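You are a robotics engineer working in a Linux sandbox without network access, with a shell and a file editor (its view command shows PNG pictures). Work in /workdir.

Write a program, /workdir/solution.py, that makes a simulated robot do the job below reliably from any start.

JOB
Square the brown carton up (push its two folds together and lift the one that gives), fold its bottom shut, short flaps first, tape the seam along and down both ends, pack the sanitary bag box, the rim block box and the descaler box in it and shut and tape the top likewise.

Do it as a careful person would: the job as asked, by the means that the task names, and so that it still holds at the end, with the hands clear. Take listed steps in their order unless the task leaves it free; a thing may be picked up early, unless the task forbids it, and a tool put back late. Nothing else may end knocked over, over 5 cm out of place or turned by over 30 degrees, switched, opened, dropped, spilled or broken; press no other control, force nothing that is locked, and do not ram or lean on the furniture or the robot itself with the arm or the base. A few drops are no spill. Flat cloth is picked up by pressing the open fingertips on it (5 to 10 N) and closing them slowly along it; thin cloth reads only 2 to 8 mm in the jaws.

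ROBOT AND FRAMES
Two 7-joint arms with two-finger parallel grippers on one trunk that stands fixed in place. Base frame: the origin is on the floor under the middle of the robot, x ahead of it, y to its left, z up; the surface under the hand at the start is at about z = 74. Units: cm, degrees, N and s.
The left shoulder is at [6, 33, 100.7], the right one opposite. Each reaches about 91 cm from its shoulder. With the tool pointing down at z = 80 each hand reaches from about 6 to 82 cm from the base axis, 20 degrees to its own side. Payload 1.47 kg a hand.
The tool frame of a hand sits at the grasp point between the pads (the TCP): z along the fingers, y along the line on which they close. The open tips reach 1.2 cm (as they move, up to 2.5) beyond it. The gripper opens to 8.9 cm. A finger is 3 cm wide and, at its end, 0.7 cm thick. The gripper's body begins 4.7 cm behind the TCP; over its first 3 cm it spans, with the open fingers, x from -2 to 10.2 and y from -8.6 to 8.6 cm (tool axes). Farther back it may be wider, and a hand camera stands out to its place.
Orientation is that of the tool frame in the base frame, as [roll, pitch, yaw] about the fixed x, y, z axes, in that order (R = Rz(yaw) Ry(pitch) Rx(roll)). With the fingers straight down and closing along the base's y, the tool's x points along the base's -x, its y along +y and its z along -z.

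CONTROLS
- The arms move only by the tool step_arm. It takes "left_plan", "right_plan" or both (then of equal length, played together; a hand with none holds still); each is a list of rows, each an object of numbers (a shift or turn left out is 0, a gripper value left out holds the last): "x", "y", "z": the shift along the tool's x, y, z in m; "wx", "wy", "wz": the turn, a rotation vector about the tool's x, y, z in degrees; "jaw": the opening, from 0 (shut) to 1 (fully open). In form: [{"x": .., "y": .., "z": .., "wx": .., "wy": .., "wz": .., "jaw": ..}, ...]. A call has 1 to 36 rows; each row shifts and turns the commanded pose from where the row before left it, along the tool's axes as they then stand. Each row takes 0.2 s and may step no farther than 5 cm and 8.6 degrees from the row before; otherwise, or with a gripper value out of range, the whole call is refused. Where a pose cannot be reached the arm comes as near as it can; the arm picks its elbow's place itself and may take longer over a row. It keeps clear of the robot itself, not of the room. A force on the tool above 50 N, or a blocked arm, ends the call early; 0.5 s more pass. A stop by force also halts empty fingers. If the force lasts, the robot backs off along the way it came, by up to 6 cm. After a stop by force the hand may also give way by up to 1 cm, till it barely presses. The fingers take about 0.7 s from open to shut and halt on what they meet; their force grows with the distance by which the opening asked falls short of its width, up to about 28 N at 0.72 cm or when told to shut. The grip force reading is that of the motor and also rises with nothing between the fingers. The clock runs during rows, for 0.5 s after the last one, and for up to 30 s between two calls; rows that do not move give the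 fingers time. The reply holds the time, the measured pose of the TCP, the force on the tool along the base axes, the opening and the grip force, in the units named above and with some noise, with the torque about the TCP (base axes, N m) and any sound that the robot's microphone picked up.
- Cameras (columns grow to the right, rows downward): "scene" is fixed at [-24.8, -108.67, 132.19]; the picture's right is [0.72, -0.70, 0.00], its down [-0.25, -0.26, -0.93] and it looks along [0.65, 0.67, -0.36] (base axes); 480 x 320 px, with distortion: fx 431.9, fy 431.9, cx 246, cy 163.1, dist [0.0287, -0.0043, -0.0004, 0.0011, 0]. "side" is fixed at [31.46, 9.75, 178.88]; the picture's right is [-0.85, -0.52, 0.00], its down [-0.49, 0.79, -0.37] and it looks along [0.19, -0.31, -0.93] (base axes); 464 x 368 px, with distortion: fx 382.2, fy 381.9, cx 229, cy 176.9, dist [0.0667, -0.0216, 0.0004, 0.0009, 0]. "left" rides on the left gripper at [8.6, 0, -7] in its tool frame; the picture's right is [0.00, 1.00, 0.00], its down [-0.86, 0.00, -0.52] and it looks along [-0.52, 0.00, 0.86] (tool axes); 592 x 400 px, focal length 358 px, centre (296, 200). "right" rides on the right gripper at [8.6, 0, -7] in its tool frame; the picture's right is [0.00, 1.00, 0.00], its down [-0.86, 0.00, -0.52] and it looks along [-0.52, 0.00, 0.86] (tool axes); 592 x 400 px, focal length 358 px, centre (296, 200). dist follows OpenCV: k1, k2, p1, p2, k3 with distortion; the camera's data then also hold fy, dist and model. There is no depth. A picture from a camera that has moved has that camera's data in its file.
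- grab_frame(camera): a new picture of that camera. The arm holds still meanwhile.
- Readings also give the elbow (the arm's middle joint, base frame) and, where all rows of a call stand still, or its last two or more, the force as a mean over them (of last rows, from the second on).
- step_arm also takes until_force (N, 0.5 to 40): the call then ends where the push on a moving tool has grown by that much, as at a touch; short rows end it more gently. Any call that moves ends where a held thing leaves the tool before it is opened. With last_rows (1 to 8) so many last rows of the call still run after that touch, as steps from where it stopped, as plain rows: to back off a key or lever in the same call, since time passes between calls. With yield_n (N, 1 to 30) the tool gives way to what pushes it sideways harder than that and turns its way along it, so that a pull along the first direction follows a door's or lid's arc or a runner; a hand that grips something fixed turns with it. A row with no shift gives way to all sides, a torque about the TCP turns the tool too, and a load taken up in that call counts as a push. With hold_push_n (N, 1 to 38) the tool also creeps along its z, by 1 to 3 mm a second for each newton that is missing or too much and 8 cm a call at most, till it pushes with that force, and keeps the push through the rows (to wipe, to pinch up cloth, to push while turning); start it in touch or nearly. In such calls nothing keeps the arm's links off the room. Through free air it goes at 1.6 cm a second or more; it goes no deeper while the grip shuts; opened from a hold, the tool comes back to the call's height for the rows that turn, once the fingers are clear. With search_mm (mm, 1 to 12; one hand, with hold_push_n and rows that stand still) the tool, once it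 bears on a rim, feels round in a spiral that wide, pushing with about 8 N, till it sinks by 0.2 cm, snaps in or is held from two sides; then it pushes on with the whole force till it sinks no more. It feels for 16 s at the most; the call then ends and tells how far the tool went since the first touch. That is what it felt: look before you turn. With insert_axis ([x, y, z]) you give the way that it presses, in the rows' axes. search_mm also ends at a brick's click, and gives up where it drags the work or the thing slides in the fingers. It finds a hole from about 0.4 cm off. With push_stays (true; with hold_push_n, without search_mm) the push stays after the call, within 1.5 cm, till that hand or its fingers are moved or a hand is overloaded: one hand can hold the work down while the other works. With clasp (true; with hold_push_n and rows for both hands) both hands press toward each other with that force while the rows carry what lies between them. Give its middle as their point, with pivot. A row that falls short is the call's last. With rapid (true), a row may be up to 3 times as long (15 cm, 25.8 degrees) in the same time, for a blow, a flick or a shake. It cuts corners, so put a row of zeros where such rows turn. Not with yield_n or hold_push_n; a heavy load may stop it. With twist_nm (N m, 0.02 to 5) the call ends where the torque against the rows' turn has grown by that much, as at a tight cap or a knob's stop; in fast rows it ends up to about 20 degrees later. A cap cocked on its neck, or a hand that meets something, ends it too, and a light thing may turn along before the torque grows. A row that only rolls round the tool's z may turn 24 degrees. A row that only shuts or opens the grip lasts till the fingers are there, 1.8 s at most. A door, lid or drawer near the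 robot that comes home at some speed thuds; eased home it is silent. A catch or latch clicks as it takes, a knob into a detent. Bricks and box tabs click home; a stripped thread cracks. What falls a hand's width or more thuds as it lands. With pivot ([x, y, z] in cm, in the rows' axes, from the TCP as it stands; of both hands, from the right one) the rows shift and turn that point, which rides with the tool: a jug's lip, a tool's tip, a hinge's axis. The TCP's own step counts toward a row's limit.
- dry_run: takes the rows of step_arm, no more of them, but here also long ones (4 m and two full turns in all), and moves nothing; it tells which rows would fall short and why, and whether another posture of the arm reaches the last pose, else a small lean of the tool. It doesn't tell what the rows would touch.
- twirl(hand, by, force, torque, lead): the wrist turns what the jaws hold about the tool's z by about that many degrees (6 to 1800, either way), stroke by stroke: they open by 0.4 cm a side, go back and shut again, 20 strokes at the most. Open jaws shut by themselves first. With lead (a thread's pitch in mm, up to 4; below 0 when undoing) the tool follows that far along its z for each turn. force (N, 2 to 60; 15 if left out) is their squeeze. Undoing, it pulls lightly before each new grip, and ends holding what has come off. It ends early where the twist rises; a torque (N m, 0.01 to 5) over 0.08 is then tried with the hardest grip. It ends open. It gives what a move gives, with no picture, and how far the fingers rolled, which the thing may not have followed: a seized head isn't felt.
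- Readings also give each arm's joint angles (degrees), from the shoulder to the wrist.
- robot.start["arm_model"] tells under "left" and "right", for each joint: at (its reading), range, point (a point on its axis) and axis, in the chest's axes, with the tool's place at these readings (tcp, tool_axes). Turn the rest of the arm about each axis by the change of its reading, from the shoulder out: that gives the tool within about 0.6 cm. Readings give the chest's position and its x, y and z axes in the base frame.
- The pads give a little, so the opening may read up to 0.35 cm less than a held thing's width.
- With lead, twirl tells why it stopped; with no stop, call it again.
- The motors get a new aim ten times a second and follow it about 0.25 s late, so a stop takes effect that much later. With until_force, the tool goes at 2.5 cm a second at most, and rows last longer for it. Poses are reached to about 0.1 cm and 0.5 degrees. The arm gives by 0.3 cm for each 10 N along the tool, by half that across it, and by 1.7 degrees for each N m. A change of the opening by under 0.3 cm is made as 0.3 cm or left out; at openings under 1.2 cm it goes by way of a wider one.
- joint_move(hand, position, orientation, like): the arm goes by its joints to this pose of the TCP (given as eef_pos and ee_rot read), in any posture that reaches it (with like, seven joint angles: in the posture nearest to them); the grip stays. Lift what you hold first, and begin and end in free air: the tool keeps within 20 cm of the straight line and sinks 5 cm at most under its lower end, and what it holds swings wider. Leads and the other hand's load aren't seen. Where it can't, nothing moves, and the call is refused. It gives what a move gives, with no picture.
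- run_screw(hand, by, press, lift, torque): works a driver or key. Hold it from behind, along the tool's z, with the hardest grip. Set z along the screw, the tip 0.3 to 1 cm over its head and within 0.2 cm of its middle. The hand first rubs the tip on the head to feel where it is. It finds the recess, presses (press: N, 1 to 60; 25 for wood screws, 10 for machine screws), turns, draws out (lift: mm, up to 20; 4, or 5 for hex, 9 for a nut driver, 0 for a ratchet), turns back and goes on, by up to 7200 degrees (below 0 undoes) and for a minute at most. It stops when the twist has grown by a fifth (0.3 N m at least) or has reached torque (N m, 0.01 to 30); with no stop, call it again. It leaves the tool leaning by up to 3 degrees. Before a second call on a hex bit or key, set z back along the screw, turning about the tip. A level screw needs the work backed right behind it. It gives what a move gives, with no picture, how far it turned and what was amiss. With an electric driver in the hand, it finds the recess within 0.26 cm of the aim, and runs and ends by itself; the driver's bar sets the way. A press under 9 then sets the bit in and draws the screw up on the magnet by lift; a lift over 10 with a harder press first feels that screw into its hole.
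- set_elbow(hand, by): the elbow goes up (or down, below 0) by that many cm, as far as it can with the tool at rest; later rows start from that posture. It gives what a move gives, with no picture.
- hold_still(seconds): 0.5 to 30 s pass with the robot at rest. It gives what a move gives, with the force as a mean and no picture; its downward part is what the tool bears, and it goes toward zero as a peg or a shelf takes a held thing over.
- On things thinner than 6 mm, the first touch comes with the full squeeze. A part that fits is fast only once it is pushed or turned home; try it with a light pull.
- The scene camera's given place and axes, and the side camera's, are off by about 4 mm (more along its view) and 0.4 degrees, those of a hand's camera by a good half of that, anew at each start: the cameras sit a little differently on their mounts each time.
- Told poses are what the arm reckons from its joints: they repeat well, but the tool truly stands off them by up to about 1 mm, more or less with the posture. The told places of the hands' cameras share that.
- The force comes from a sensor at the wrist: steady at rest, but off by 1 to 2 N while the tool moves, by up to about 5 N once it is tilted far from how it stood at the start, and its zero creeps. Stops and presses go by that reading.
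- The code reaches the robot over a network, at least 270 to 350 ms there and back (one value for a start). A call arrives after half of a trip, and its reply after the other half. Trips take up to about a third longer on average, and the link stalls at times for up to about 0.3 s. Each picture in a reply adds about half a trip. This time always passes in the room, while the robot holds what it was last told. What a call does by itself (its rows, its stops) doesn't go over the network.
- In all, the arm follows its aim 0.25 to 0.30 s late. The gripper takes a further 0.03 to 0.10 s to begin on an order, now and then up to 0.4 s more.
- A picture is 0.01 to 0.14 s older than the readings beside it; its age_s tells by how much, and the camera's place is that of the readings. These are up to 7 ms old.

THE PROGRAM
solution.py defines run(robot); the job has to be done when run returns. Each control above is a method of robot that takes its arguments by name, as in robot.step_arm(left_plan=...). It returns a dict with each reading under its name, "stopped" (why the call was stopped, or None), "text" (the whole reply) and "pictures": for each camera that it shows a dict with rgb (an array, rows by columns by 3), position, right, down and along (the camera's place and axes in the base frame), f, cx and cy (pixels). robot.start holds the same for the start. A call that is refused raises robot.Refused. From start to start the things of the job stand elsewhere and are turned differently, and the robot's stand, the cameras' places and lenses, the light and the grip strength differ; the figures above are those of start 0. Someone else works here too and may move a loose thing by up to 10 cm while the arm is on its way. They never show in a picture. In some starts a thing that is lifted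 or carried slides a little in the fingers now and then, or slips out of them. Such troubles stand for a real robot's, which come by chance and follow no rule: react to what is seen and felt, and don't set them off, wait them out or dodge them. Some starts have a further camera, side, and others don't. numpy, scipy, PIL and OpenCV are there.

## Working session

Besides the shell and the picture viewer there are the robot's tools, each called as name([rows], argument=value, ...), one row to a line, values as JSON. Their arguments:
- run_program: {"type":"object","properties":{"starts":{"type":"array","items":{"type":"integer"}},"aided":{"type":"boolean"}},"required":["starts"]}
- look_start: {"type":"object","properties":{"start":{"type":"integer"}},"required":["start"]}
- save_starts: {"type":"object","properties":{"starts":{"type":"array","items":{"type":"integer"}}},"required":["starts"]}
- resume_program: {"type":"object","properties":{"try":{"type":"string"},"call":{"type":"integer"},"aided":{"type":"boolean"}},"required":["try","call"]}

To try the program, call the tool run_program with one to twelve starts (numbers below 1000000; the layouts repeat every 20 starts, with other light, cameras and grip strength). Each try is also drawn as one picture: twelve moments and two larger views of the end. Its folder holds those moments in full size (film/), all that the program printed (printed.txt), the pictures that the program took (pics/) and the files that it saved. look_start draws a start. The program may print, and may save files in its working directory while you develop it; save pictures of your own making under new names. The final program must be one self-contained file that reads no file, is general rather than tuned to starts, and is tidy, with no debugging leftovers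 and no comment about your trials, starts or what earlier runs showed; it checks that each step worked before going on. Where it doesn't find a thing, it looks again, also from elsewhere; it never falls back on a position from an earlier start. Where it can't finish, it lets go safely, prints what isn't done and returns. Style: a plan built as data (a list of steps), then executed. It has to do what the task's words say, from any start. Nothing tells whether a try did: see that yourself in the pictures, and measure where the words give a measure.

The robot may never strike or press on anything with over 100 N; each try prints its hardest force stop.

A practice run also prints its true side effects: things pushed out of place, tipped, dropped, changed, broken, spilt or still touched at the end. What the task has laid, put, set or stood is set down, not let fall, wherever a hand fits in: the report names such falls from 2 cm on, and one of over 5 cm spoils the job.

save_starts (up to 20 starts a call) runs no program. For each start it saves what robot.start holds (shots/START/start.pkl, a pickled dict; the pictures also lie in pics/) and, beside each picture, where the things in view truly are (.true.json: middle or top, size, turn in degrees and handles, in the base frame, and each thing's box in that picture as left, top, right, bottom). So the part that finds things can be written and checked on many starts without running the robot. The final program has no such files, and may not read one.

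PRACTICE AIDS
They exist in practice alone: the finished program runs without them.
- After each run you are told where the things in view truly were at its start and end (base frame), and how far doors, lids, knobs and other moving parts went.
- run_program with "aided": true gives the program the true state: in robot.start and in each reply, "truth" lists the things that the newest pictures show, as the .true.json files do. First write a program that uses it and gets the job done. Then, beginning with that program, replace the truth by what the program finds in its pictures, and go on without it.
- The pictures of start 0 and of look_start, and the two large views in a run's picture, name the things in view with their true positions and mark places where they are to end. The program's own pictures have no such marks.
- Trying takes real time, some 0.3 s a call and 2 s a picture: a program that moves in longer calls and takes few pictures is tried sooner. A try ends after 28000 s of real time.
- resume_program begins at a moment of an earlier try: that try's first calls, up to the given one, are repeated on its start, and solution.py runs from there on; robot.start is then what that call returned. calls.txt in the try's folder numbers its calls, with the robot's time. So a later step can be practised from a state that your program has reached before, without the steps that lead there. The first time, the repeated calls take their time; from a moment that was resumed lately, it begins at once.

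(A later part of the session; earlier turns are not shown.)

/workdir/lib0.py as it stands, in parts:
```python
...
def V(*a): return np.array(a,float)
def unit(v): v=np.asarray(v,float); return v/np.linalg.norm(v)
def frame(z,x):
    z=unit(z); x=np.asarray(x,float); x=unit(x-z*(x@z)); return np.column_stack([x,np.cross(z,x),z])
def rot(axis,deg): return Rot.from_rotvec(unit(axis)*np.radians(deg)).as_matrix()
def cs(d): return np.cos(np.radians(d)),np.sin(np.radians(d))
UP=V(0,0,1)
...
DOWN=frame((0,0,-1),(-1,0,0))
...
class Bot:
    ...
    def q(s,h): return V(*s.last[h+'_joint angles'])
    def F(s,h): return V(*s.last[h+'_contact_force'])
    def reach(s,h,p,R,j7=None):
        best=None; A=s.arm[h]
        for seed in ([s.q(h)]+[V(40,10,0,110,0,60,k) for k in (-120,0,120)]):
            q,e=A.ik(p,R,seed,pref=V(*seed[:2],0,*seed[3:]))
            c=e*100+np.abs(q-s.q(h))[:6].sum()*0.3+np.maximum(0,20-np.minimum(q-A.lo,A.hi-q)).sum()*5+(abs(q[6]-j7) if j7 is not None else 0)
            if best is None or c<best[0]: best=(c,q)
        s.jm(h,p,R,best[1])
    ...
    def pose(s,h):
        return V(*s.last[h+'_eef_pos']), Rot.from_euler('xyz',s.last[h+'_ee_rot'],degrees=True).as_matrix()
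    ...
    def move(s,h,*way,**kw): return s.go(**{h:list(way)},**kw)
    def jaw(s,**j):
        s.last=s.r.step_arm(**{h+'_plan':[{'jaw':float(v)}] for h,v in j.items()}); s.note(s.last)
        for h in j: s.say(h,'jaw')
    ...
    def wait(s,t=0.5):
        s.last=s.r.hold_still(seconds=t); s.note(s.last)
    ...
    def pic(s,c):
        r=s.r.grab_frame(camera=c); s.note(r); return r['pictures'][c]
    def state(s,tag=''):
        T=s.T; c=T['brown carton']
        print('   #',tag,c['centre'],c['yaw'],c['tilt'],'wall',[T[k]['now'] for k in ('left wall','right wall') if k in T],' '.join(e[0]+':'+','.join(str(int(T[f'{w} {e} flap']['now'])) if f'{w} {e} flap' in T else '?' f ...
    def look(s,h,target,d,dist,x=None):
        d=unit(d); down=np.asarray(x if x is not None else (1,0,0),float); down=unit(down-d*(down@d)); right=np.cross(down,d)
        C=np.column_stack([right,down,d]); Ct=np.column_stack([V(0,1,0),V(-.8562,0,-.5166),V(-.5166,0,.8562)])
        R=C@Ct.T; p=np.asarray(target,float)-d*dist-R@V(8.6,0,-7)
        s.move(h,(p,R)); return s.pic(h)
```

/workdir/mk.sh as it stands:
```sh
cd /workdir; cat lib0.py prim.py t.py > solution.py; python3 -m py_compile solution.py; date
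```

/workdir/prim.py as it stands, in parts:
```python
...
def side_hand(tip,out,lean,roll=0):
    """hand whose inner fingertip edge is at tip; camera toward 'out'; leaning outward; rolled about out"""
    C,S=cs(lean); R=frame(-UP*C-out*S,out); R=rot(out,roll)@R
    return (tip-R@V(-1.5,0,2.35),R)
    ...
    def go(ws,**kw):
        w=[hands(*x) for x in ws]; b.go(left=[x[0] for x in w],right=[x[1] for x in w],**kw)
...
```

View /workdir/start0/pics/000_side.png

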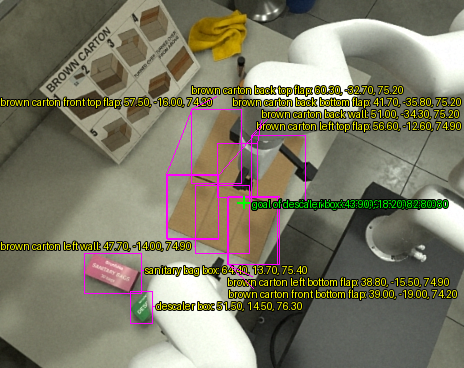

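```bash
cd /workdir && python3 -c "
import json,pickle
s=pickle.load(open('shots/1/start.pkl','rb'))
print(s.keys())
import glob
for f in glob.glob('shots/1/**/*scene*.true.json',recursive=True):
    d=json.load(open(f))
    for t in (d if isinstance(d,list) else d.get('things',d)): print(t)
"; cat runs/014_start1/printed.txt | tail -30; ls runs/014_start1 runs/014_start1/film
```

```text
dict_keys(['stopped', 'text', 'clock', 'left_eef_pos', 'left_ee_rot', 'left_contact_force', 'left_ft_torque', 'left_gripper_width', 'left_grasp_force', 'left_joint angles', 'left_elbow', 'right_eef_pos', 'right_ee_rot', 'right_contact_force', 'right_ft_torque', 'right_gripper_width', 'right_grasp_force', 'right_joint angles', 'right_elbow', 'chest position', 'chest axes', 'pictures', 'arm_model'])
{'name': 'brown carton', 'centre': [47.6, -11.6, 74.2], 'size': [24.0, 10.1, 0.4], 'yaw': -108.0, 'tilt': 0, 'foot_top_z': [74.0, 74.3]}
{'name': 'sanitary bag box', 'centre': [58.8, 11.9, 75.4], 'size': [13.0, 5.5, 2.8], 'yaw': 88.0, 'tilt': 0, 'foot_top_z': [74.0, 76.8], 'box': [146, 146, 185, 170]}
{'name': 'brown carton inside', 'top': [43.4, -10.2, 82.8], 'size': [22.8, 15.8], 'yaw': -108.0}
{'name': 'rim block box', 'centre': [33.9, 16.1, 76.0], 'size': [10.0, 5.2, 4.0], 'yaw': 83.0, 'tilt': 0, 'foot_top_z': [74.0, 78.0], 'box': [128, 236, 172, 260]}
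{'name': 'descaler box', 'centre': [44.2, 9.6, 76.3], 'size': [8.5, 4.6, 4.6], 'yaw': 77.0, 'tilt': 0, 'foot_top_z': [74.0, 78.6], 'box': [154, 194, 190, 218]}
{'name': 'brown carton left bottom flap', 'centre': [40.2, -5.4, 74.9], 'handles': [[36.0, -7.0, 75.0]], 'moves': 'turns', 'axis': [-0.31, -0.95, 0.03], 'pivot': [44.3, -6.8, 74.9], 'now': 0.0, 'shut_open': [90.0, 0.0], 'box': [197, 194, 262, 234]}
{'name': 'brown carton back wall', 'centre': [42.4, -27.7, 75.2], 'moves': 'turns', 'axis': [-0.95, 0.31, 0.0], 'pivot': [38.6, -39.1, 75.0], 'now': 178.0, 'shut_open': [90.0, 0.0], 'box': [262, 170, 353, 220]}
{'name': 'brown carton left wall', 'centre': [48.7, -8.2, 74.9], 'moves': 'turns', 'axis': [-0.95, 0.31, 0.0], 'pivot': [46.1, -16.3, 75.0], 'now': 2.0, 'shut_open': [90.0, 0.0], 'box': [202, 163, 267, 204]}
{'name': 'brown carton back bottom flap', 'centre': [33.4, -24.8, 75.2], 'handles': [[28.9, -27.4, 75.2]], 'moves': 'turns', 'axis': [-0.31, -0.95, 0.0], 'pivot': [37.5, -26.1, 75.2], 'now': 0.0, 'shut_open': [90.0, 0.0], 'box': [259, 205, 349, 252]}
{'name': 'brown carton back top flap', 'centre': [51.3, -30.6, 75.2], 'handles': [[54.6, -31.7, 75.2]], 'moves': 'turns', 'axis': [0.31, 0.95, 0.0], 'pivot': [47.2, -29.3, 75.2], 'now': 0.0, 'shut_open': [90.0, 0.0], 'box': [269, 143, 354, 184]}
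{'name': 'brown carton front bottom flap', 'centre': [38.7, -8.7, 74.2], 'handles': [[36.6, -3.9, 74.2]], 'moves': 'turns', 'axis': [0.31, 0.95, 0.0], 'pivot': [42.8, -10.0, 74.2], 'now': 0.0, 'shut_open': [90.0, 0.0], 'box': [197, 206, 282, 241]}
{'name': 'brown carton left top flap', 'centre': [57.3, -11.0, 74.9], 'handles': [[60.6, -12.1, 74.9]], 'moves': 'turns', 'axis': [0.31, 0.95, -0.03], 'pivot': [53.2, -9.7, 74.9], 'now': 0.0, 'shut_open': [90.0, 0.0], 'box': [210, 136, 271, 171]}
{'name': 'brown carton front top flap', 'centre': [56.6, -14.5, 74.2], 'handles': [[59.9, -15.6, 74.2]], 'moves': 'turns', 'axis': [-0.31, -0.95, 0.0], 'pivot': [52.5, -13.1, 74.2], 'now': 0.0, 'shut_open': [90.0, 0.0], 'box': [217, 135, 273, 170]}
{'name': 'red tape gun', 'centre': [50.7, -53.5, 76.9], 'size': [30.7, 12.5, 5.8], 'yaw': -4.0, 'tilt': 0, 'foot_top_z': [74.0, 79.8], 'handles': [[41.3, -54.6, 76.9]], 'box': [366, 138, 417, 205]}
touch FL [1.8 9.9 1.4] FR [-2.7 -9.9  1. ] 2.0 [47.8, -11.4, 74.2] 0
squeeze FL [ 6.9 25.1  0.4] FR [ -6.6 -25.2  -0.6] 5.5 [48.0, -11.1, 75.0] 4
(12, 8) FL [ 4.8 20.8  2.4] FR [ -6.1 -19.2   0.3] 19.5 [47.8, -11.3, 76.6] 12
(22, 22) FL [1.7 9.  1.7] FR [-2.1 -7.6  0.9] 44.0 [47.6, -12.2, 78.6] 22
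(35, 35) FL [1.1 4.9 1.6] FR [-2.5 -6.9  2.6] 69.8 [47.4, -12.6, 81.0] 35
(50, 42) FL [0.8 2.9 0.5] FR [-0.4 -4.   1.2] 92.3 [47.0, -13.7, 83.2] 49
(64, 54) FL [0.6 1.8 0.6] FR [-0.3 -2.1  0.2] 119.5 [46.4, -15.3, 84.7] 63
(72, 30) FL [-0.1  1.8  2.5] FR [-0.7 -2.1  0.1] 101.9 [46.9, -13.7, 85.5] 71
(86, 8) FL [0.6 1.8 2.8] FR [-0.2 -2.9 -0.5] 95.3 [47.4, -12.1, 86.3] 86
rel FL [ 0.1  0.1 -0.2] FR [0.3 0.1 0. ] 40.8 [50.0, -4.0, 81.6] 38
   #  C=[48.15 -9.75 80.35] X=[-0.11 -0.32 -0.94] a=[ 0.95 -0.33 -0.  ] [50.8, -2.1, 77.4] -109.0 16 wall [34.5] b:0,0,0,0 t:0,?,0,0
pre FL [-5.6 -4.8 42.1] FR [-0.2 -1.6  3.9] [ 10.  34.  23. 147.   2. -58.  83.] [ 12.  43.  25. 166.  37. -93.  99.] [np.float64(2.23), np.float64(0.31)] None
clasp FL [ 2.3  9.3 37. ] FR [0.5 0.5 0.6] [ 15.  35.  24. 144.   8. -58.  80.] [ 25.  40.  21. 160.  46. -85. 101.] [np.float64(2.1), np.float64(0.09)] None
turned FL [0.  0.3 0. ] FR [ 0.3  0.2 -0.1] [ 72.  40. -51.  88.  53.  92. 105.] [ 145.  -56. -116.   84.  156.  -88.  -56.] [np.float64(0.11), np.float64(0.1)] None
down FL [-0.1  0.3 -0.2] FR [0.2 0.3 0. ] [ 72.  40. -50.  88.  53.  91. 104.] [ 145.  -57. -116.   84.  155.  -87.  -56.] [np.float64(0.06), np.float64(0.11)] None
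rel FL [-0.1  0.4 -0.1] FR [ 0.3  0.2 -0.3] [ 74.  37. -54.  95.  51.  90. 100.] [ 141.  -57. -117.   84.  154.  -89.  -61.] [np.float64(0.18), np.float64(0.12)] None
   #  C=[ 46.9 -12.9  77.2] X=[-0.01 -0.02 -1.  ] a=[ 0.94 -0.33 -0.  ] [49.7, -4.8, 77.0] -109.0 13 wall [13.5] b:0,0,0,1 t:0,?,0,0
runs/014_start1:
calls.txt
film
film.png
pics
printed.txt
solution.py

runs/014_start1/film:
00_0s.png
01_7s.png
02_13s.png
03_19s.png
04_24s.png
05_30s.png
06_36s.png
07_36s.png
08_42s.png
09_50s.png
10_54s.png
11_55s.png
```

```bash
cd /workdir && tail -14 runs/013_start1/printed.txt | cut -c1-200; echo; tail -14 runs/012_start1/printed.txt | cut -c1-200; cat runs/014_start1/calls.txt | cut -c1-150 | head -30
```

```text
touch FL [2.4 8.5 0.7] FR [-3.1 -9.1  1.5] 2.0 [47.7, -11.4, 74.2] 0
squeeze FL [ 6.7 24.   0.4] FR [ -7.4 -24.5  -0.8] 5.6 [48.0, -11.0, 75.1] 4
(12, 8) FL [ 5.1 20.2  2.4] FR [ -5.9 -18.5   0.3] 19.8 [47.9, -11.3, 76.6] 12
(22, 22) FL [1.9 8.5 1.4] FR [-2.4 -7.5  0.6] 44.0 [47.5, -12.1, 78.6] 22
(35, 35) FL [1.9 4.9 1.6] FR [-1.3 -7.4  2.6] 69.4 [47.4, -12.5, 80.9] 35
(50, 42) FL [1.  2.8 0.7] FR [-0.9 -4.4  1.9] 92.1 [46.9, -13.8, 83.1] 49
(64, 54) FL [0.5 2.2 1. ] FR [-0.8 -2.5  1.1] 119.6 [46.3, -15.6, 84.5] 61
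(72, 30) FL [1.  1.8 2.2] FR [-0.3 -2.5  0.6] 105.0 [46.7, -14.4, 85.2] 67
(90, 3) FL [ 0.1  3.1 10.5] FR [ -5.6 -10.8  14.1] 103.8 [47.4, -12.9, 86.3] 92
rel FL [ 1.3  0.7 10.7] FR [ 0.2  5.5 13.1] 87.4 [47.7, -12.0, 86.3] 87

0 0 0 0 8/2.0/2.0 12/3.5/2.0 16/4.2/2.0 19/5.3/2.0 23/7.3/2.0 28/8.1/2.0 32/9.2/2.0 36/10.3/2.0 39/11.5/2.0
   back 2.0
0 0 0 1.5 6/0.3/2.0 10/1.1/2.0 14/2.1/2.0 19/2.7/2.0 22/3.8/2.0 25/5.1/6.7
   back 2.0
0 0 1.5 0 7/-1.5/2.0 11/-1.6/2.0 14/-1.5/2.2 18/0.0/4.8
   back 2.0
8 8 0 0 8/11.6/2.0 13/10.8/2.0 17/11.6/2.0 21/13.0/2.0 25/13.9/2.0 29/15.0/2.0 33/15.4/2.0 37/16.2/2.0
   back 2.0
8 8 1 1 7/-1.3/2.0 10/-1.5/2.0 14/-1.7/2.0 18/-1.4/2.0 22/-1.6/2.0 25/-1.6/2.0 29/-1.6/2.0 33/-1.4/2.0 37/-1.5/2.0
   back 2.0
8 -4 1 1 8/-1.5/2.0 11/-1.7/2.0 15/-1.5/2.0 18/-1.4/2.3 22/0.4/6.1
   back 2.0
8 0 0 3 5/3.6/2.0 10/4.5/2.0 16/5.9/2.0 20/6.5/2.0 24/7.3/2.0 26/6.4/2.1 33/9.5/2.1 37/8.4/2.1
   back 2.0
1 0.9 s step_arm
2 6.9 s joint_move
3 12.7 s joint_move
4 14.5 s step_arm
5 16.0 s step_arm
6 18.6 s step_arm
7 20.1 s step_arm
8 21.9 s step_arm
9 23.8 s step_arm
10 25.7 s step_arm
11 27.5 s step_arm
12 30.0 s step_arm
13 32.4 s step_arm
14 34.3 s step_arm
15 35.8 s step_arm
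16 36.1 s grab_frame
17 38.8 s step_arm
18 40.7 s step_arm
19 42.1 s step_arm
20 50.0 s step_arm
21 51.4 s step_arm
22 52.9 s step_arm
23 54.0 s step_arm
24 54.3 s grab_frame
25 54.8 s grab_frame
```

View /workdir/runs/014_start1/film.png

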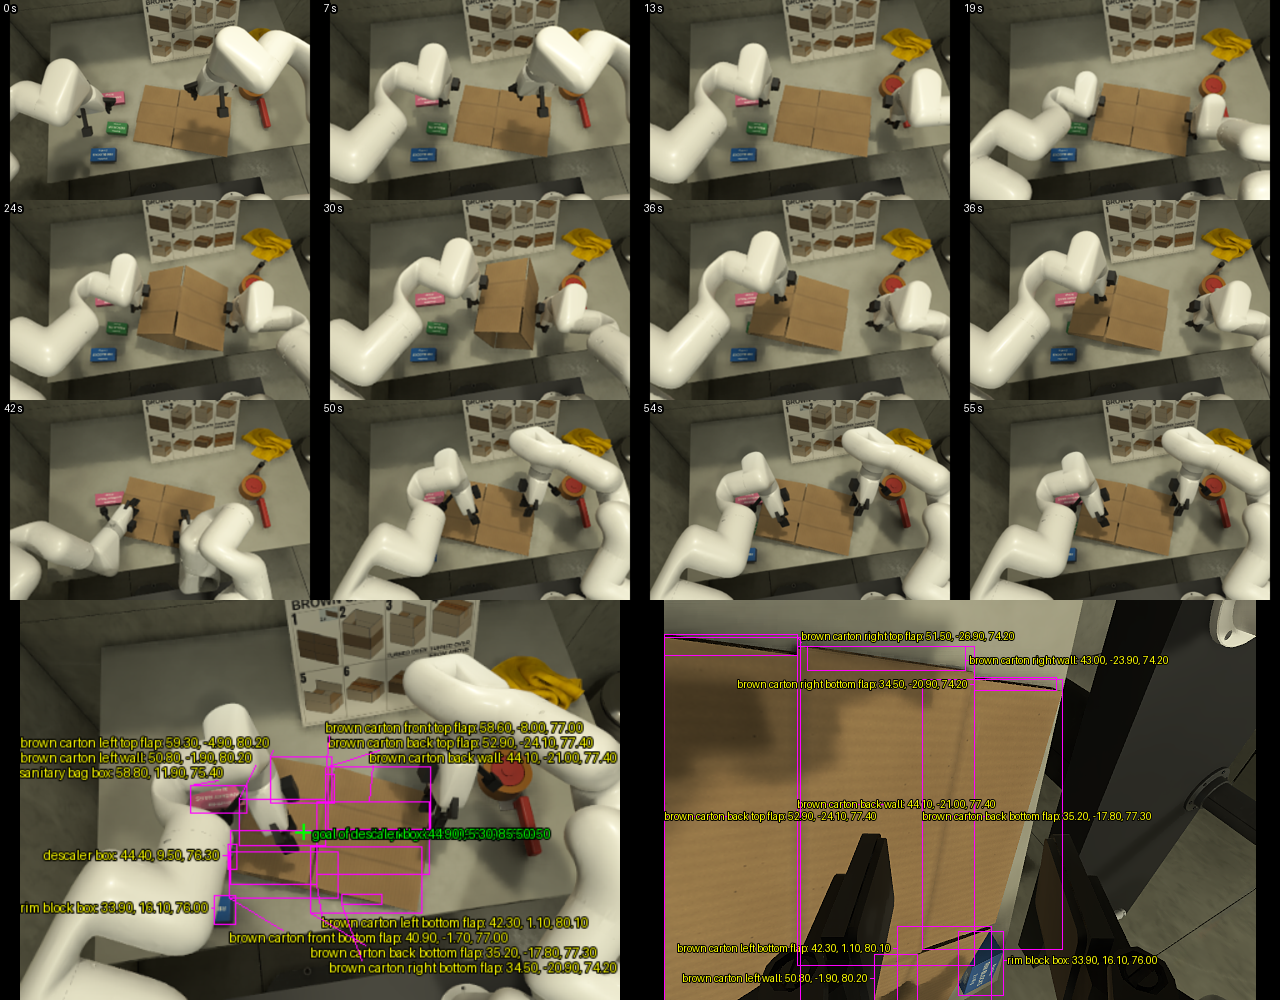

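```bash
cd /workdir && cat > t.py <<'EOF'
def run(robot):
    b=Bot(robot); b.quiet=True
    c=V(*b.T['brown carton']['centre']); c[2]=74; e=V(*cs(b.T['brown carton']['yaw']),0)
    def rep(t):
        b.wait(0.5); l,r=b.F('left'),b.F('right')
        print(t,'t=%.0f L %.1f %.1f R %.1f %.1f'%(b.last['clock'],-l@e,l[2],r@e,r[2]),b.T['left wall']['now'],b.T['brown carton']['tilt'])
    def H(s,x,z,lean): return side_hand(c+e*x+UP*z,s*e,lean)
    b.go(left=(b.cmd['left'][0],DOWN,0.55),right=(b.cmd['right'][0],DOWN,0.55))
    b.reach('left',*H(-1,-13,18,0)); b.reach('right',*H(1,30,18,0))
    b.go(left=H(-1,-12.8,0.2,0),right=H(1,29.8,0.2,0)); rep('zero')
    b.go(left=H(-1,-11.5,0.2,0),right=H(1,28.5,0.2,0),step=0.5)
    b.go(left=[H(-1,-11.4,2.2,0),H(-1,-10.4,2.2,0)],right=[H(1,28.4,0.2,0),H(1,27.4,0.2,0)],step=0.4)
    def at(bf,br,sq,ll,lr,apex,dz=0):
        Cf,Sf=cs(bf); Cr,Sr=cs(br); th=.35*max(Sf,Sr)
        return H(-1,apex-24*Cf-th+sq,0.2+24*Sf-dz,ll),H(1,apex+17*Cr+th-sq,max(0.25+3*cs(lr)[1],0.2+17*Sr-dz-0.5),lr)
    def path(keys,tag):
        L=[];R=[]
        for k0,k1 in zip(keys,keys[1:]):
            n=int(np.ceil(np.abs(V(*k1)-V(*k0))[:2].max()/3))
            for i in range(1,n+1):
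                l,r=at(*(V(*k0)+(V(*k1)-V(*k0))*i/n)); L.append(l); R.append(r)
        b.go(left=L,right=R); rep(tag)
    K=[(5,0,1.5,0,0,12,0),(12,8,1.3,0,0,12,0),(22,22,0.5,0,0,12,0.1),(35,35,0.3,4,4,11,0.3),(50,42,0.2,6,8,10,0.4),(64,54,0.2,8,8,9,0.5)]
    for k0,k1 in zip(K,K[1:]): path([k0,k1],str(k1[:2]))
    for i in range(4): b.wait(2); rep('hold')
    K=[(64,54,0.2,8,8,9,0.5),(57,48,0.2,7,8,9.5,0.45),(50,42,0.2,6,8,10,0.4),(43,38,0.2,5,6,10.5,0.35),(35,35,0.2,4,4,11,0.3),(28,28,0.2,4,4,11,0.3)]
    for k0,k1 in zip(K,K[1:]): path([k0,k1],str(k1[:2]))
EOF
sh mk.sh
```

```text
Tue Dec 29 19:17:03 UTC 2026
```

run_program(starts=[1], aided=true)

```text
start 1: the program ran to its end; ended at 66 s after 35 calls; force stops 0; side effects: stock carton is still touched; stock carton right is still touched; stock carton left is still touched; picture: runs/015_start1/film.png
truly, at the start (base frame, cm): brown carton middle [47.6, -11.6, 74.2], turned -108.0 degrees; sanitary bag box middle [58.8, 11.9, 75.4], turned 88.0 degrees; brown carton inside top [43.4, -10.2, 82.8], turned -108.0 degrees; rim block box middle [33.9, 16.1, 76.0], turned 83.0 degrees; descaler box middle [44.2, 9.6, 76.3], turned 77.0 degrees; brown carton left bottom flap middle [40.2, -5.4, 74.9], turned to 0.0 degrees (shut 90.0, open 0.0); brown carton back wall middle [42.4, -27.7, 75.2], turned to 178.0 degrees (shut 90.0, open 0.0); brown carton left wall middle [48.7, -8.2, 74.9], turned to 2.0 degrees (shut 90.0, open 0.0); brown carton back bottom flap middle [33.4, -24.8, 75.2], turned to 0.0 degrees (shut 90.0, open 0.0); brown carton back top flap middle [51.3, -30.6, 75.2], turned to 0.0 degrees (shut 90.0, open 0.0); brown carton front bottom flap middle [38.7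, -8.7, 74.2], turned to 0.0 degrees (shut 90.0, open 0.0); brown carton left top flap middle [57.3, -11.0, 74.9], turned to 0.0 degrees (shut 90.0, open 0.0); brown carton front top flap middle [56.6, -14.5, 74.2], turned to 0.0 degrees (shut 90.0, open 0.0); red tape gun middle [50.7, -53.5, 76.9], turned -4.0 degrees
truly, at the end (base frame, cm): brown carton middle [47.4, -12.0, 79.6], turned -108.0 degrees; sanitary bag box middle [58.8, 11.9, 75.4], turned 88.0 degrees; brown carton inside top [41.9, -14.4, 87.4], turned -108.0 degrees; rim block box middle [33.9, 16.1, 76.0], turned 83.0 degrees; descaler box middle [44.2, 9.6, 76.3], turned 77.0 degrees; brown carton left wall middle [48.4, -8.8, 89.7], turned to 57.3 degrees (shut 90.0, open 0.0); brown carton right wall middle [41.8, -29.3, 78.4], turned to 57.3 degrees (shut 90.0, open 0.0); brown carton left top flap middle [57.0, -11.6, 89.7], turned to 0.0 degrees (shut 90.0, open 0.0); brown carton left bottom flap middle [39.9, -6.1, 89.7], turned to 0.0 degrees (shut 90.0, open 0.0); brown carton back wall middle [42.9, -26.2, 88.5], turned to 122.7 degrees (shut 90.0, open 0.0); brown carton right top flap middle [50.4, -32.1, 78.4], turned to 0.1 degrees (shut 90.0, open 0.0); brown carton right bottom flap middle [33.3, -26.6, 78.4], turned to -0.0 degrees (shut 90.0, open 0.0); brown carton back top flap middle [51.8, -29.0, 88.5], turned to 0.0 degrees (shut 90.0, open 0.0); brown carton back bottom flap middle [33.9, -23.3, 88.5], turned to 0.0 degrees (shut 90.0, open 0.0); brown carton front top flap middle [56.3, -14.9, 79.6], turned to 0.0 degrees (shut 90.0, open 0.0); brown carton front bottom flap middle [38.5, -9.1, 79.6], turned to -0.0 degrees (shut 90.0, open 0.0)
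truly, parts that move: brown carton left bottom flap turns from 90 (shut) to 0 (open) degrees: 0 at the start, 0 to 0 on the way, 0 at the end; brown carton back wall turns from 90 (shut) to 0 (open) degrees: 178 at the start, 60.7 to 178 on the way, 122.7 at the end; brown carton left wall turns from 90 (shut) to 0 (open) degrees: 2 at the start, 2 to 119.3 on the way, 57.3 at the end; brown carton back bottom flap turns from 90 (shut) to 0 (open) degrees: 0 at the start, 0 to 0 on the way, 0 at the end; brown carton back top flap turns from 90 (shut) to 0 (open) degrees: 0 at the start, 0 to 0 on the way, 0 at the end; brown carton front bottom flap turns from 90 (shut) to 0 (open) degrees: 0 at the start, 0 to 0 on the way, -0 at the end; brown carton left top flap turns from 90 (shut) to 0 (open) degrees: 0 at the start, 0 to 0 on the way, 0 at the end; brown carton front top flap turns from 90 (shut) to 0 (open) degrees: 0 at the start, 0 to 0 on the way, 0 at the end
zero t=16 L 0.0 -0.2 R 0.1 0.2 2.0 0
(12, 8) t=23 L 21.2 1.9 R 20.4 0.7 19.7 12
(22, 22) t=26 L 9.6 2.0 R 8.8 1.2 44.1 22
(35, 35) t=29 L 5.3 1.7 R 7.4 2.9 69.9 35
(50, 42) t=32 L 3.0 1.2 R 3.7 1.1 92.4 49
(64, 54) t=36 L 0.9 -0.4 R 1.6 -0.2 119.1 62
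hold t=40 L 0.9 -0.4 R 1.3 -0.3 119.1 62
hold t=44 L 1.0 -0.3 R 1.3 -0.4 119.1 62
hold t=48 L 1.0 -0.3 R 1.2 -0.5 119.1 62
hold t=52 L 1.0 -0.2 R 1.3 -0.5 119.1 62
(57, 48) t=55 L 2.4 2.1 R 1.7 0.3 105.4 56
(50, 42) t=58 L 3.7 3.3 R 1.6 0.5 92.2 50
(43, 38) t=60 L 4.6 3.2 R 1.6 0.6 81.2 43
(35, 35) t=63 L 4.1 2.1 R 2.1 0.6 70.5 35
(28, 28) t=66 L 2.8 0.8 R 1.8 0.5 57.3 27
```

```bash
cd /workdir
cat > prim.py <<'EOF'
TZ=74.0
def tip_len(j): return np.interp(j,[0,.5,.8,1],[2.4,2.35,1.85,1.2])
def side_hand(tip,out,lean,roll=0,jaw=0.55):
    """hand whose inner fingertip edge is at tip; camera toward 'out'; leaning outward; rolled about out"""
    C,S=cs(lean); R=frame(-UP*C-out*S,out); R=rot(out,roll)@R
    return (tip-R@V(-1.5,0,tip_len(jaw)),R,jaw)
def square(b,c,e,over=140):
    def rep(t):
        l,r=b.F('left'),b.F('right')
        print(t,'t=%.0f L %.1f %.1f R %.1f %.1f'%(b.last['clock'],-l@e,l[2],r@e,r[2]),b.T['left wall']['now'],b.T['brown carton']['tilt'],'%.1f'%((V(*b.T['brown carton']['centre'])-c)@e))
    def H(s,x,z,lean): return side_hand(c+e*x+UP*z,s*e,lean)
    b.go(left=(b.cmd['left'][0],DOWN,0.55),right=(b.cmd['right'][0],DOWN,0.55))
    b.reach('left',*H(-1,-13,18,0)[:2]); b.reach('right',*H(1,30,18,0)[:2])
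    b.go(left=H(-1,-12.8,0.2,0),right=H(1,29.8,0.2,0))
    b.go(left=H(-1,-11.5,0.2,0),right=H(1,28.5,0.2,0),step=0.5)
    b.go(left=[H(-1,-11.4,2.2,0),H(-1,-10.4,2.2,0)],right=[H(1,28.4,0.2,0),H(1,27.4,0.2,0)],step=0.4)
    def at(bf,br,sq,ll,lr,apex,dz=0):
        Cf,Sf=cs(bf); Cr,Sr=cs(br); th=.35*max(Sf,Sr)
        return H(-1,apex-24*Cf-th+sq,max(0.25+3*cs(ll)[1],0.2+24*Sf-dz),ll),H(1,apex+17*Cr+th-sq,max(0.25+3*cs(lr)[1],0.2+17*Sr-dz-0.5),lr)
    def path(keys,tag):
        L=[];R=[]
        for k0,k1 in zip(keys,keys[1:]):
            n=int(np.ceil(np.abs(V(*k1)-V(*k0))[:2].max()/3))
            for i in range(1,n+1):
                l,r=at(*(V(*k0)+(V(*k1)-V(*k0))*i/n)); L.append(l); R.append(r)
        b.go(left=L,right=R); rep(tag)
    K=[(5,0,1.5,0,0,12,0),(12,8,1.3,0,0,12.2,0),(22,22,0.5,0,0,13,0.1),(35,35,0.3,4,4,15,0.3),(50,42,0.2,6,8,16.5,0.4),(64,54,0.2,8,8,18.5,0.5),(over-65,65,0.2,10,10,20.5,0.5),
       (52,62,0.2,12,10,20.5,0.5),(30,78,0.2,18,8,20.5,0.4),(12,90,0.1,15,8,20.5,0.3),(2,95,0,10,8,20.5,0.2)]
    for k0,k1 in zip(K,K[1:]): path([k0,k1],str(k1[:2]))
    b.go(left=(b.cmd['left'][0]-2*e+0.3*UP,b.cmd['left'][1]),right=(b.cmd['right'][0]+3*e,b.cmd['right'][1]),step=0.5); rep('rel')
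    b.go(left=H(-1,-9,11,20),right=H(1,27,14,20)); rep('away')

def truth(b,tag='',pics=('scene',)):
    for c in pics: b.pic(c)
    T=b.T; f=V(*T['brown carton']['centre']); k=V(*T['back wall']['centre']); a=-V(*T['back wall']['axis'])
    X=unit(V(*T['back wall']['pivot'])-k); X=unit(X-a*(a@X))
    b.state(tag+' C=%s X=%s a=%s'%((f+k)/2,X,a))
    return (f+k)/2,X,a
def flip(b,C,e,C2,e2,h1,r0=40,half=12.35,lean=20,sq=0.7,wide=4):
    """clasp at centre C across e; turn near side up; set down with centre at C2 (height h1)"""
    def hands(P,e,roll,gap):
        return side_hand(P-e*(half+gap),-e,lean,-roll,0.8),side_hand(P+e*(half+gap),e,lean,roll,0.8)
    def go(ws,**kw):
        w=[hands(*x) for x in ws]; b.go(left=[x[0] for x in w],right=[x[1] for x in w],**kw)
    def rep(t): print(t,'FL',b.F('left'),'FR',b.F('right'),b.q('left').round(),b.q('right').round(),[float(round(np.linalg.norm(b.pose(h)[0]-b.cmd[h][0]),2)) for h in b.cmd],b.last['stopped'],b.T['left wall']['now'])
    go([(C,e,r0,wide)]); rep('pre')
    go([(C,e,r0,0.5)],step=1); go([(C,e,r0,-sq)],step=0.4); rep('clasp')
    top=V(*C[:2],TZ+17.5); top2=V(*C2[:2],TZ+17.5)
    ws=[(top,e,r0,-sq)]+[(top+(top2-top)*t,unit(e+(e2-e)*t),r0-90*t,-sq) for t in np.linspace(0,1,16)[1:]]
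    go(ws+[(V(*C2[:2],TZ+h1+1),e2,r0-90,-sq)],step=2); rep('turned')
    go([(V(*C2[:2],TZ+h1-0.1),e2,r0-90,-sq)],step=0.4); rep('down')
    go([(V(*C2[:2],TZ+h1-0.1),e2,r0-90,0.6)],step=0.4); go([(V(*C2[:2],TZ+h1),e2,r0-90,3.5)]); rep('rel')
EOF
cat > t.py <<'EOF'
def run(robot):
    b=Bot(robot); b.quiet=True
    c=V(*b.T['brown carton']['centre']); c[2]=74; e=V(*cs(b.T['brown carton']['yaw']),0)
    square(b,c,e)
    C,X,a=truth(b)
    e=unit(np.cross(a,UP))
    flip(b,C,e,V(42,-19,0),V(0,-1,0),13.65)
    truth(b); b.pic('side')
EOF
sh mk.sh
```

```text
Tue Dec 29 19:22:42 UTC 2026
```

run_program(starts=[1], aided=true)

```text
start 1: the program ran to its end; ended at 59 s after 28 calls; force stops 2, the hardest at 91 N; side effects: none; picture: runs/016_start1/film.png
truly, at the start (base frame, cm): brown carton middle [47.6, -11.6, 74.2], turned -108.0 degrees; sanitary bag box middle [58.8, 11.9, 75.4], turned 88.0 degrees; brown carton inside top [43.4, -10.2, 82.8], turned -108.0 degrees; rim block box middle [33.9, 16.1, 76.0], turned 83.0 degrees; descaler box middle [44.2, 9.6, 76.3], turned 77.0 degrees; brown carton left bottom flap middle [40.2, -5.4, 74.9], turned to 0.0 degrees (shut 90.0, open 0.0); brown carton back wall middle [42.4, -27.7, 75.2], turned to 178.0 degrees (shut 90.0, open 0.0); brown carton left wall middle [48.7, -8.2, 74.9], turned to 2.0 degrees (shut 90.0, open 0.0); brown carton back bottom flap middle [33.4, -24.8, 75.2], turned to 0.0 degrees (shut 90.0, open 0.0); brown carton back top flap middle [51.3, -30.6, 75.2], turned to 0.0 degrees (shut 90.0, open 0.0); brown carton front bottom flap middle [38.7, -8.7, 74.2], turned to 0.0 degrees (shut 90.0, open 0.0); brown carton left top flap middle [57.3, -11.0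, 74.9], turned to 0.0 degrees (shut 90.0, open 0.0); brown carton front top flap middle [56.6, -14.5, 74.2], turned to 0.0 degrees (shut 90.0, open 0.0); red tape gun middle [50.7, -53.5, 76.9], turned -4.0 degrees
truly, at the end (base frame, cm): brown carton middle [25.3, -14.1, 87.6], turned -79.0 degrees; sanitary bag box middle [58.8, 11.9, 75.4], turned 88.0 degrees; brown carton inside top [33.9, -12.4, 92.1], turned -79.0 degrees; rim block box middle [33.9, 16.1, 76.0], turned 83.0 degrees; descaler box middle [44.2, 9.6, 76.3], turned 77.0 degrees; brown carton right wall middle [36.0, -28.5, 87.6], turned to 61.1 degrees (shut 90.0, open 0.0); brown carton left wall middle [31.3, -4.6, 87.6], turned to 61.1 degrees (shut 90.0, open 0.0); brown carton right bottom flap middle [35.9, -28.5, 96.6], turned to -0.0 degrees (shut 90.0, open 0.0); brown carton right top flap middle [35.9, -28.5, 78.7], turned to -0.1 degrees (shut 90.0, open 0.0); brown carton left bottom flap middle [31.3, -4.7, 96.6], turned to 1.4 degrees (shut 90.0, open 0.0); brown carton left top flap middle [31.4, -4.6, 78.7], turned to -1.3 degrees (shut 90.0, open 0.0); brown carton back wall middle [41.9, -19.1, 87.6], turned to 118.9 degrees (shut 90.0, open 0.0); brown carton back bottom flap middle [41.9, -19.1, 97.0], turned to 0.0 degrees (shut 90.0, open 0.0); brown carton back top flap middle [41.8, -19.1, 78.3], turned to 1.4 degrees (shut 90.0, open 0.0); red tape gun middle [50.7, -53.5, 76.9], turned -4.0 degrees; brown carton front bottom flap middle [25.4, -14.1, 97.0], turned to 0.1 degrees (shut 90.0, open 0.0)
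truly, parts that move: brown carton left bottom flap turns from 90 (shut) to 0 (open) degrees: 0 at the start, 0 to 1.4 on the way, 1.4 at the end; brown carton back wall turns from 90 (shut) to 0 (open) degrees: 178 at the start, 45 to 178 on the way, 118.9 at the end; brown carton left wall turns from 90 (shut) to 0 (open) degrees: 2 at the start, 2 to 135 on the way, 61.1 at the end; brown carton back bottom flap turns from 90 (shut) to 0 (open) degrees: 0 at the start, 0 to 0 on the way, 0 at the end; brown carton back top flap turns from 90 (shut) to 0 (open) degrees: 0 at the start, 0 to 1.8 on the way, 1.4 at the end; brown carton front bottom flap turns from 90 (shut) to 0 (open) degrees: 0 at the start, 0 to 0.8 on the way, 0.1 at the end; brown carton left top flap turns from 90 (shut) to 0 (open) degrees: 0 at the start, -1.4 to 0 on the way, -1.3 at the end; brown carton front top flap turns from 90 (shut) to 0 (open) degrees: 0 at the start, 0 to 1.4 on the way, 1.4 at the end
(12, 8) t=20 L 20.5 2.0 R 20.6 0.7 19.6 12 -0.1
(22, 22) t=22 L 8.7 1.6 R 7.2 0.5 43.7 22 1.6
(35, 35) t=24 L 7.3 2.8 R 4.4 0.6 69.0 35 4.8
(50, 42) t=26 L 6.4 4.8 R 2.6 -0.2 91.0 50 8.4
(64, 54) t=28 L 5.5 8.7 R 1.1 -1.1 116.6 66 12.5
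(75, 65) t=29 L 10.8 8.9 R 10.9 -2.9 135.0 79 15.8
(52, 62) t=32 L 12.3 16.8 R 1.8 1.0 110.2 56 11.6
(30, 78) t=35 L 18.7 10.0 R 4.5 12.2 102.4 31 8.4
(12, 90) t=36 L 0.9 -0.5 R 1.2 4.4 102.0 23 8.2
(2, 95) t=38 L 8.1 -1.6 R 4.5 11.6 105.9 4 11.5
rel t=40 L 0.1 -0.2 R -4.2 17.7 103.8 0 15.1
away t=42 L 0.8 1.5 R -1.0 7.3 96.6 0 15.1
   #  C=[ 43.6  -25.15  82.8 ] X=[-0.31 -0.95 -0.02] a=[ 0.95 -0.31 -0.  ] [43.3, -26.1, 74.2] -108.0 0 wall [96.5] b:0,0,0,0 t:0,0,0,0
pre FL [-0.2 -1.1  0.2] FR [ 0.3  0.1 -1.8] [ 40.  21.   4. 125.  40.   8.  72.] [  6. -42. -36. 171.  -3.  19.  79.] [0.0, 0.0] stopped in row 5 (right hand): the force on the tool passed its limit at 91 N (the readings are from after the stop); the commanded pose is now the measured one 48.7
clasp FL [ 3.3 11.3  5.1] FR [ -3.4 -11.4  -0.5] [ 22.  31.  36. 126.  46. -24.  61.] [ 37. -18. -80. 181. -41. -29.  95.] [1.16, 0.63] None 36.5
turned FL [-0.2  2.1  0.2] FR [ 0.4 -1.6 -0.8] [ 46.  43. -27.  80.  54. 104. 111.] [ 124.  -46. -119.   98.  -10.  105.  114.] [0.24, 0.19] None 62.0
down FL [-0.2  0.1  0. ] FR [ 0.5  0.5 -0.2] [ 46.  44. -27.  80.  54. 103. 110.] [ 124.  -47. -120.   98.  -10.  104.  114.] [0.22, 0.17] None 61.1
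rel FL [ 0.  -0.1 -0.2] FR [ 0.4  0.6 -0.4] [ 46.  41. -30.  86.  52. 104. 106.] [ 122.  -48. -121.   95.  -13.  107.  110.] [0.09, 0.16] None 61.1
   #  C=[ 33.6 -16.6  87.6] X=[ 0.18 -0.98  0.  ] a=[-0. -0. -1.] [25.3, -14.1, 87.6] -79.0 90 wall [61.1, 61.1] b:1,0,0,0 t:-1,0,1,1
```

View /workdir/runs/016_start1/film.png

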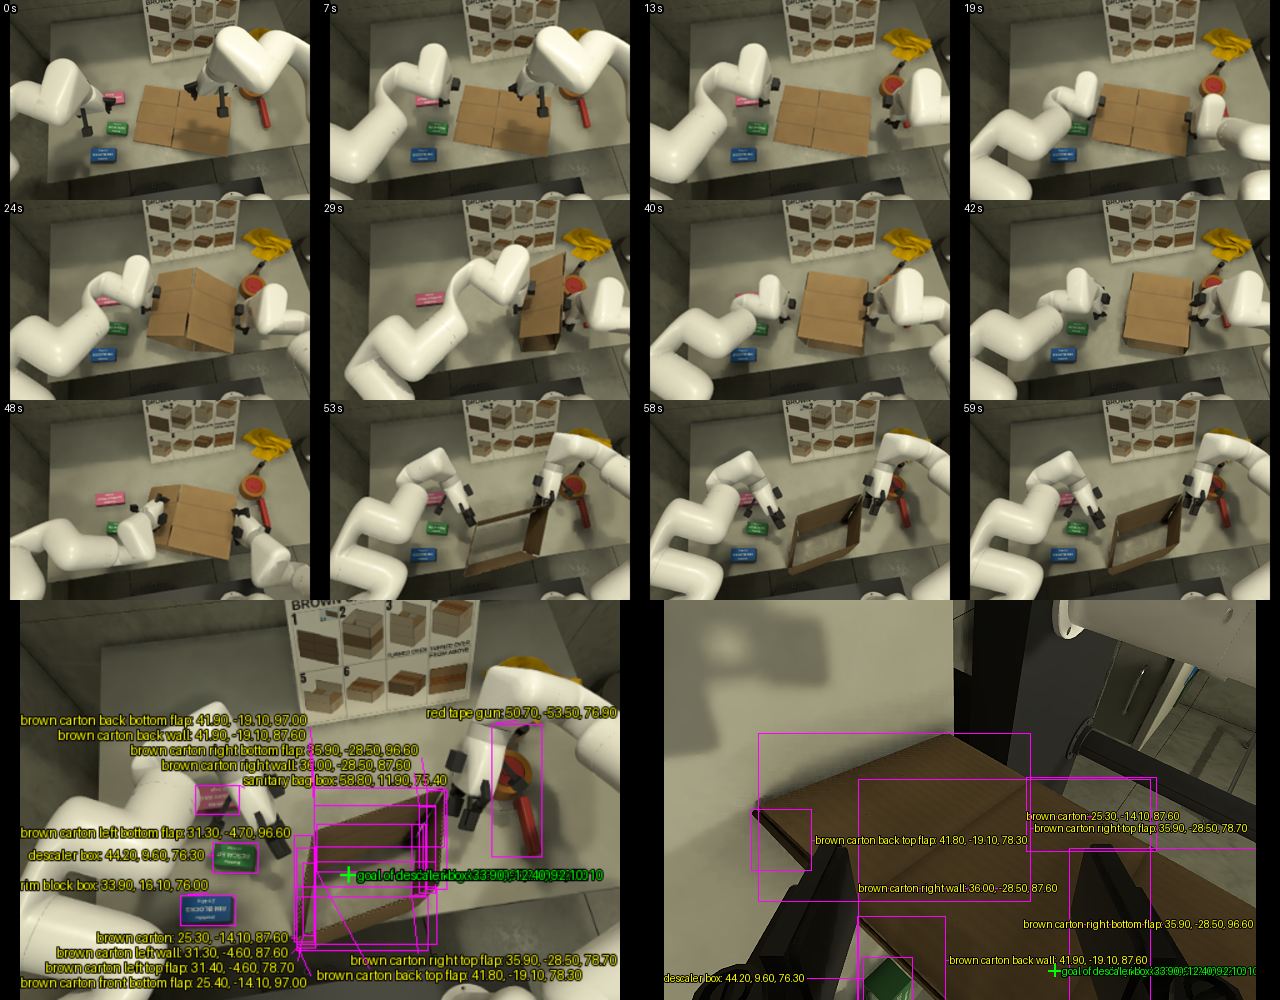

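```bash
cd /workdir && cut -c1-170 runs/016_start1/calls.txt | sed -n 10,28p
```

```text
10 25.7 s step_arm
11 27.6 s step_arm
12 29.2 s step_arm
13 32.2 s step_arm
14 34.7 s step_arm
15 36.4 s step_arm
16 38.3 s step_arm
17 40.3 s step_arm
18 41.7 s step_arm
19 42.0 s grab_frame
20 44.0 s step_arm
21 46.5 s step_arm
22 48.0 s step_arm
23 53.2 s step_arm
24 54.7 s step_arm
25 56.4 s step_arm
26 57.4 s step_arm
27 57.8 s grab_frame
28 58.2 s grab_frame
```

```bash
cd /workdir && cat > t.py <<'EOF'
def run(robot):
    b=Bot(robot); b.quiet=True
    P=V(48,-22,100)
    b.go(right=(P,DOWN,0.55))
    b.move('left',(V(40,25,110),DOWN))
    out=[]
    def shot():
        pic=b.pic('left'); out.append((pic,b.pose('right')))
    b.look('left',P+UP*11,V(0,-1,-0.1),40,x=V(0,0,-1)); shot()
    b.go(right=(P,rot(UP,90)@DOWN)); shot()
    b.jaw(right=0); shot(); b.jaw(right=1); shot()
    pickle.dump(out,open('hand.pkl','wb'))
EOF
sh mk.sh
```

```text
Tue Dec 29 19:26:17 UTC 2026
```

run_program(starts=[1])

```text
start 1: the program ran to its end; ended at 16 s after 11 calls; force stops 0; side effects: none; picture: runs/017_start1/film.png
truly, at the start (base frame, cm): brown carton middle [47.6, -11.6, 74.2], turned -108.0 degrees; sanitary bag box middle [58.8, 11.9, 75.4], turned 88.0 degrees; brown carton inside top [43.4, -10.2, 82.8], turned -108.0 degrees; rim block box middle [33.9, 16.1, 76.0], turned 83.0 degrees; descaler box middle [44.2, 9.6, 76.3], turned 77.0 degrees; brown carton left bottom flap middle [40.2, -5.4, 74.9], turned to 0.0 degrees (shut 90.0, open 0.0); brown carton back wall middle [42.4, -27.7, 75.2], turned to 178.0 degrees (shut 90.0, open 0.0); brown carton left wall middle [48.7, -8.2, 74.9], turned to 2.0 degrees (shut 90.0, open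 0.0); brown carton back bottom flap middle [33.4, -24.8, 75.2], turned to 0.0 degrees (shut 90.0, open 0.0); brown carton back top flap middle [51.3, -30.6, 75.2], turned to 0.0 degrees (shut 90.0, open 0.0); brown carton front bottom flap middle [38.7, -8.7, 74.2], turned to 0.0 degrees (shut 90.0, open 0.0); brown carton left top flap middle [57.3, -11.0, 74.9], turned to 0.0 degrees (shut 90.0, open 0.0); brown carton front top flap middle [56.6, -14.5, 74.2], turned to 0.0 degrees (shut 90.0, open 0.0); red tape gun middle [50.7, -53.5, 76.9], turned -4.0 degrees
truly, at the end (base frame, cm): sanitary bag box middle [58.8, 11.9, 75.4], turned 88.0 degrees; brown carton inside top [43.4, -10.2, 82.8], turned -108.0 degrees; rim block box middle [33.9, 16.1, 76.0], turned 83.0 degrees; descaler box middle [44.2, 9.6, 76.3], turned 77.0 degrees; brown carton back wall middle [42.4, -27.7, 75.2], turned to 178.0 degrees (shut 90.0, open 0.0); brown carton back top flap middle [51.3, -30.6, 75.2], turned to 0.0 degrees (shut 90.0, open 0.0); brown carton front top flap middle [56.6, -14.5, 74.2], turned to 0.0 degrees (shut 90.0, open 0.0); brown carton left wall middle [48.7, -8.2, 74.9], turned to 2.0 degrees (shut 90.0, open 0.0); brown carton back bottom flap middle [33.4, -24.8, 75.2], turned to 0.0 degrees (shut 90.0, open 0.0); brown carton left top flap middle [57.3, -11.0, 74.9], turned to 0.0 degrees (shut 90.0, open 0.0); brown carton front bottom flap middle [38.7, -8.7, 74.2], turned to 0.0 degrees (shut 90.0, open 0.0); brown carton left bottom flap middle [40.2, -5.4, 74.9], turned to 0.0 degrees (shut 90.0, open 0.0); red tape gun middle [50.7, -53.5, 76.9], turned -4.0 degrees; carton leaflet middle [85.5, -29.7, 87.3], turned -88.0 degrees
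truly, parts that move: brown carton left bottom flap turns from 90 (shut) to 0 (open) degrees: 0 at the start, 0 to 0 on the way, 0 at the end; brown carton back wall turns from 90 (shut) to 0 (open) degrees: 178 at the start, 178 to 178 on the way, 178 at the end; brown carton left wall turns from 90 (shut) to 0 (open) degrees: 2 at the start, 2 to 2 on the way, 2 at the end; brown carton back bottom flap turns from 90 (shut) to 0 (open) degrees: 0 at the start, 0 to 0 on the way, 0 at the end; brown carton back top flap turns from 90 (shut) to 0 (open) degrees: 0 at the start, 0 to 0 on the way, 0 at the end; brown carton front bottom flap turns from 90 (shut) to 0 (open) degrees: 0 at the start, 0 to 0 on the way, 0 at the end; brown carton left top flap turns from 90 (shut) to 0 (open) degrees: 0 at the start, 0 to 0 on the way, 0 at the end; brown carton front top flap turns from 90 (shut) to 0 (open) degrees: 0 at the start, 0 to 0 on the way, 0 at the end
```

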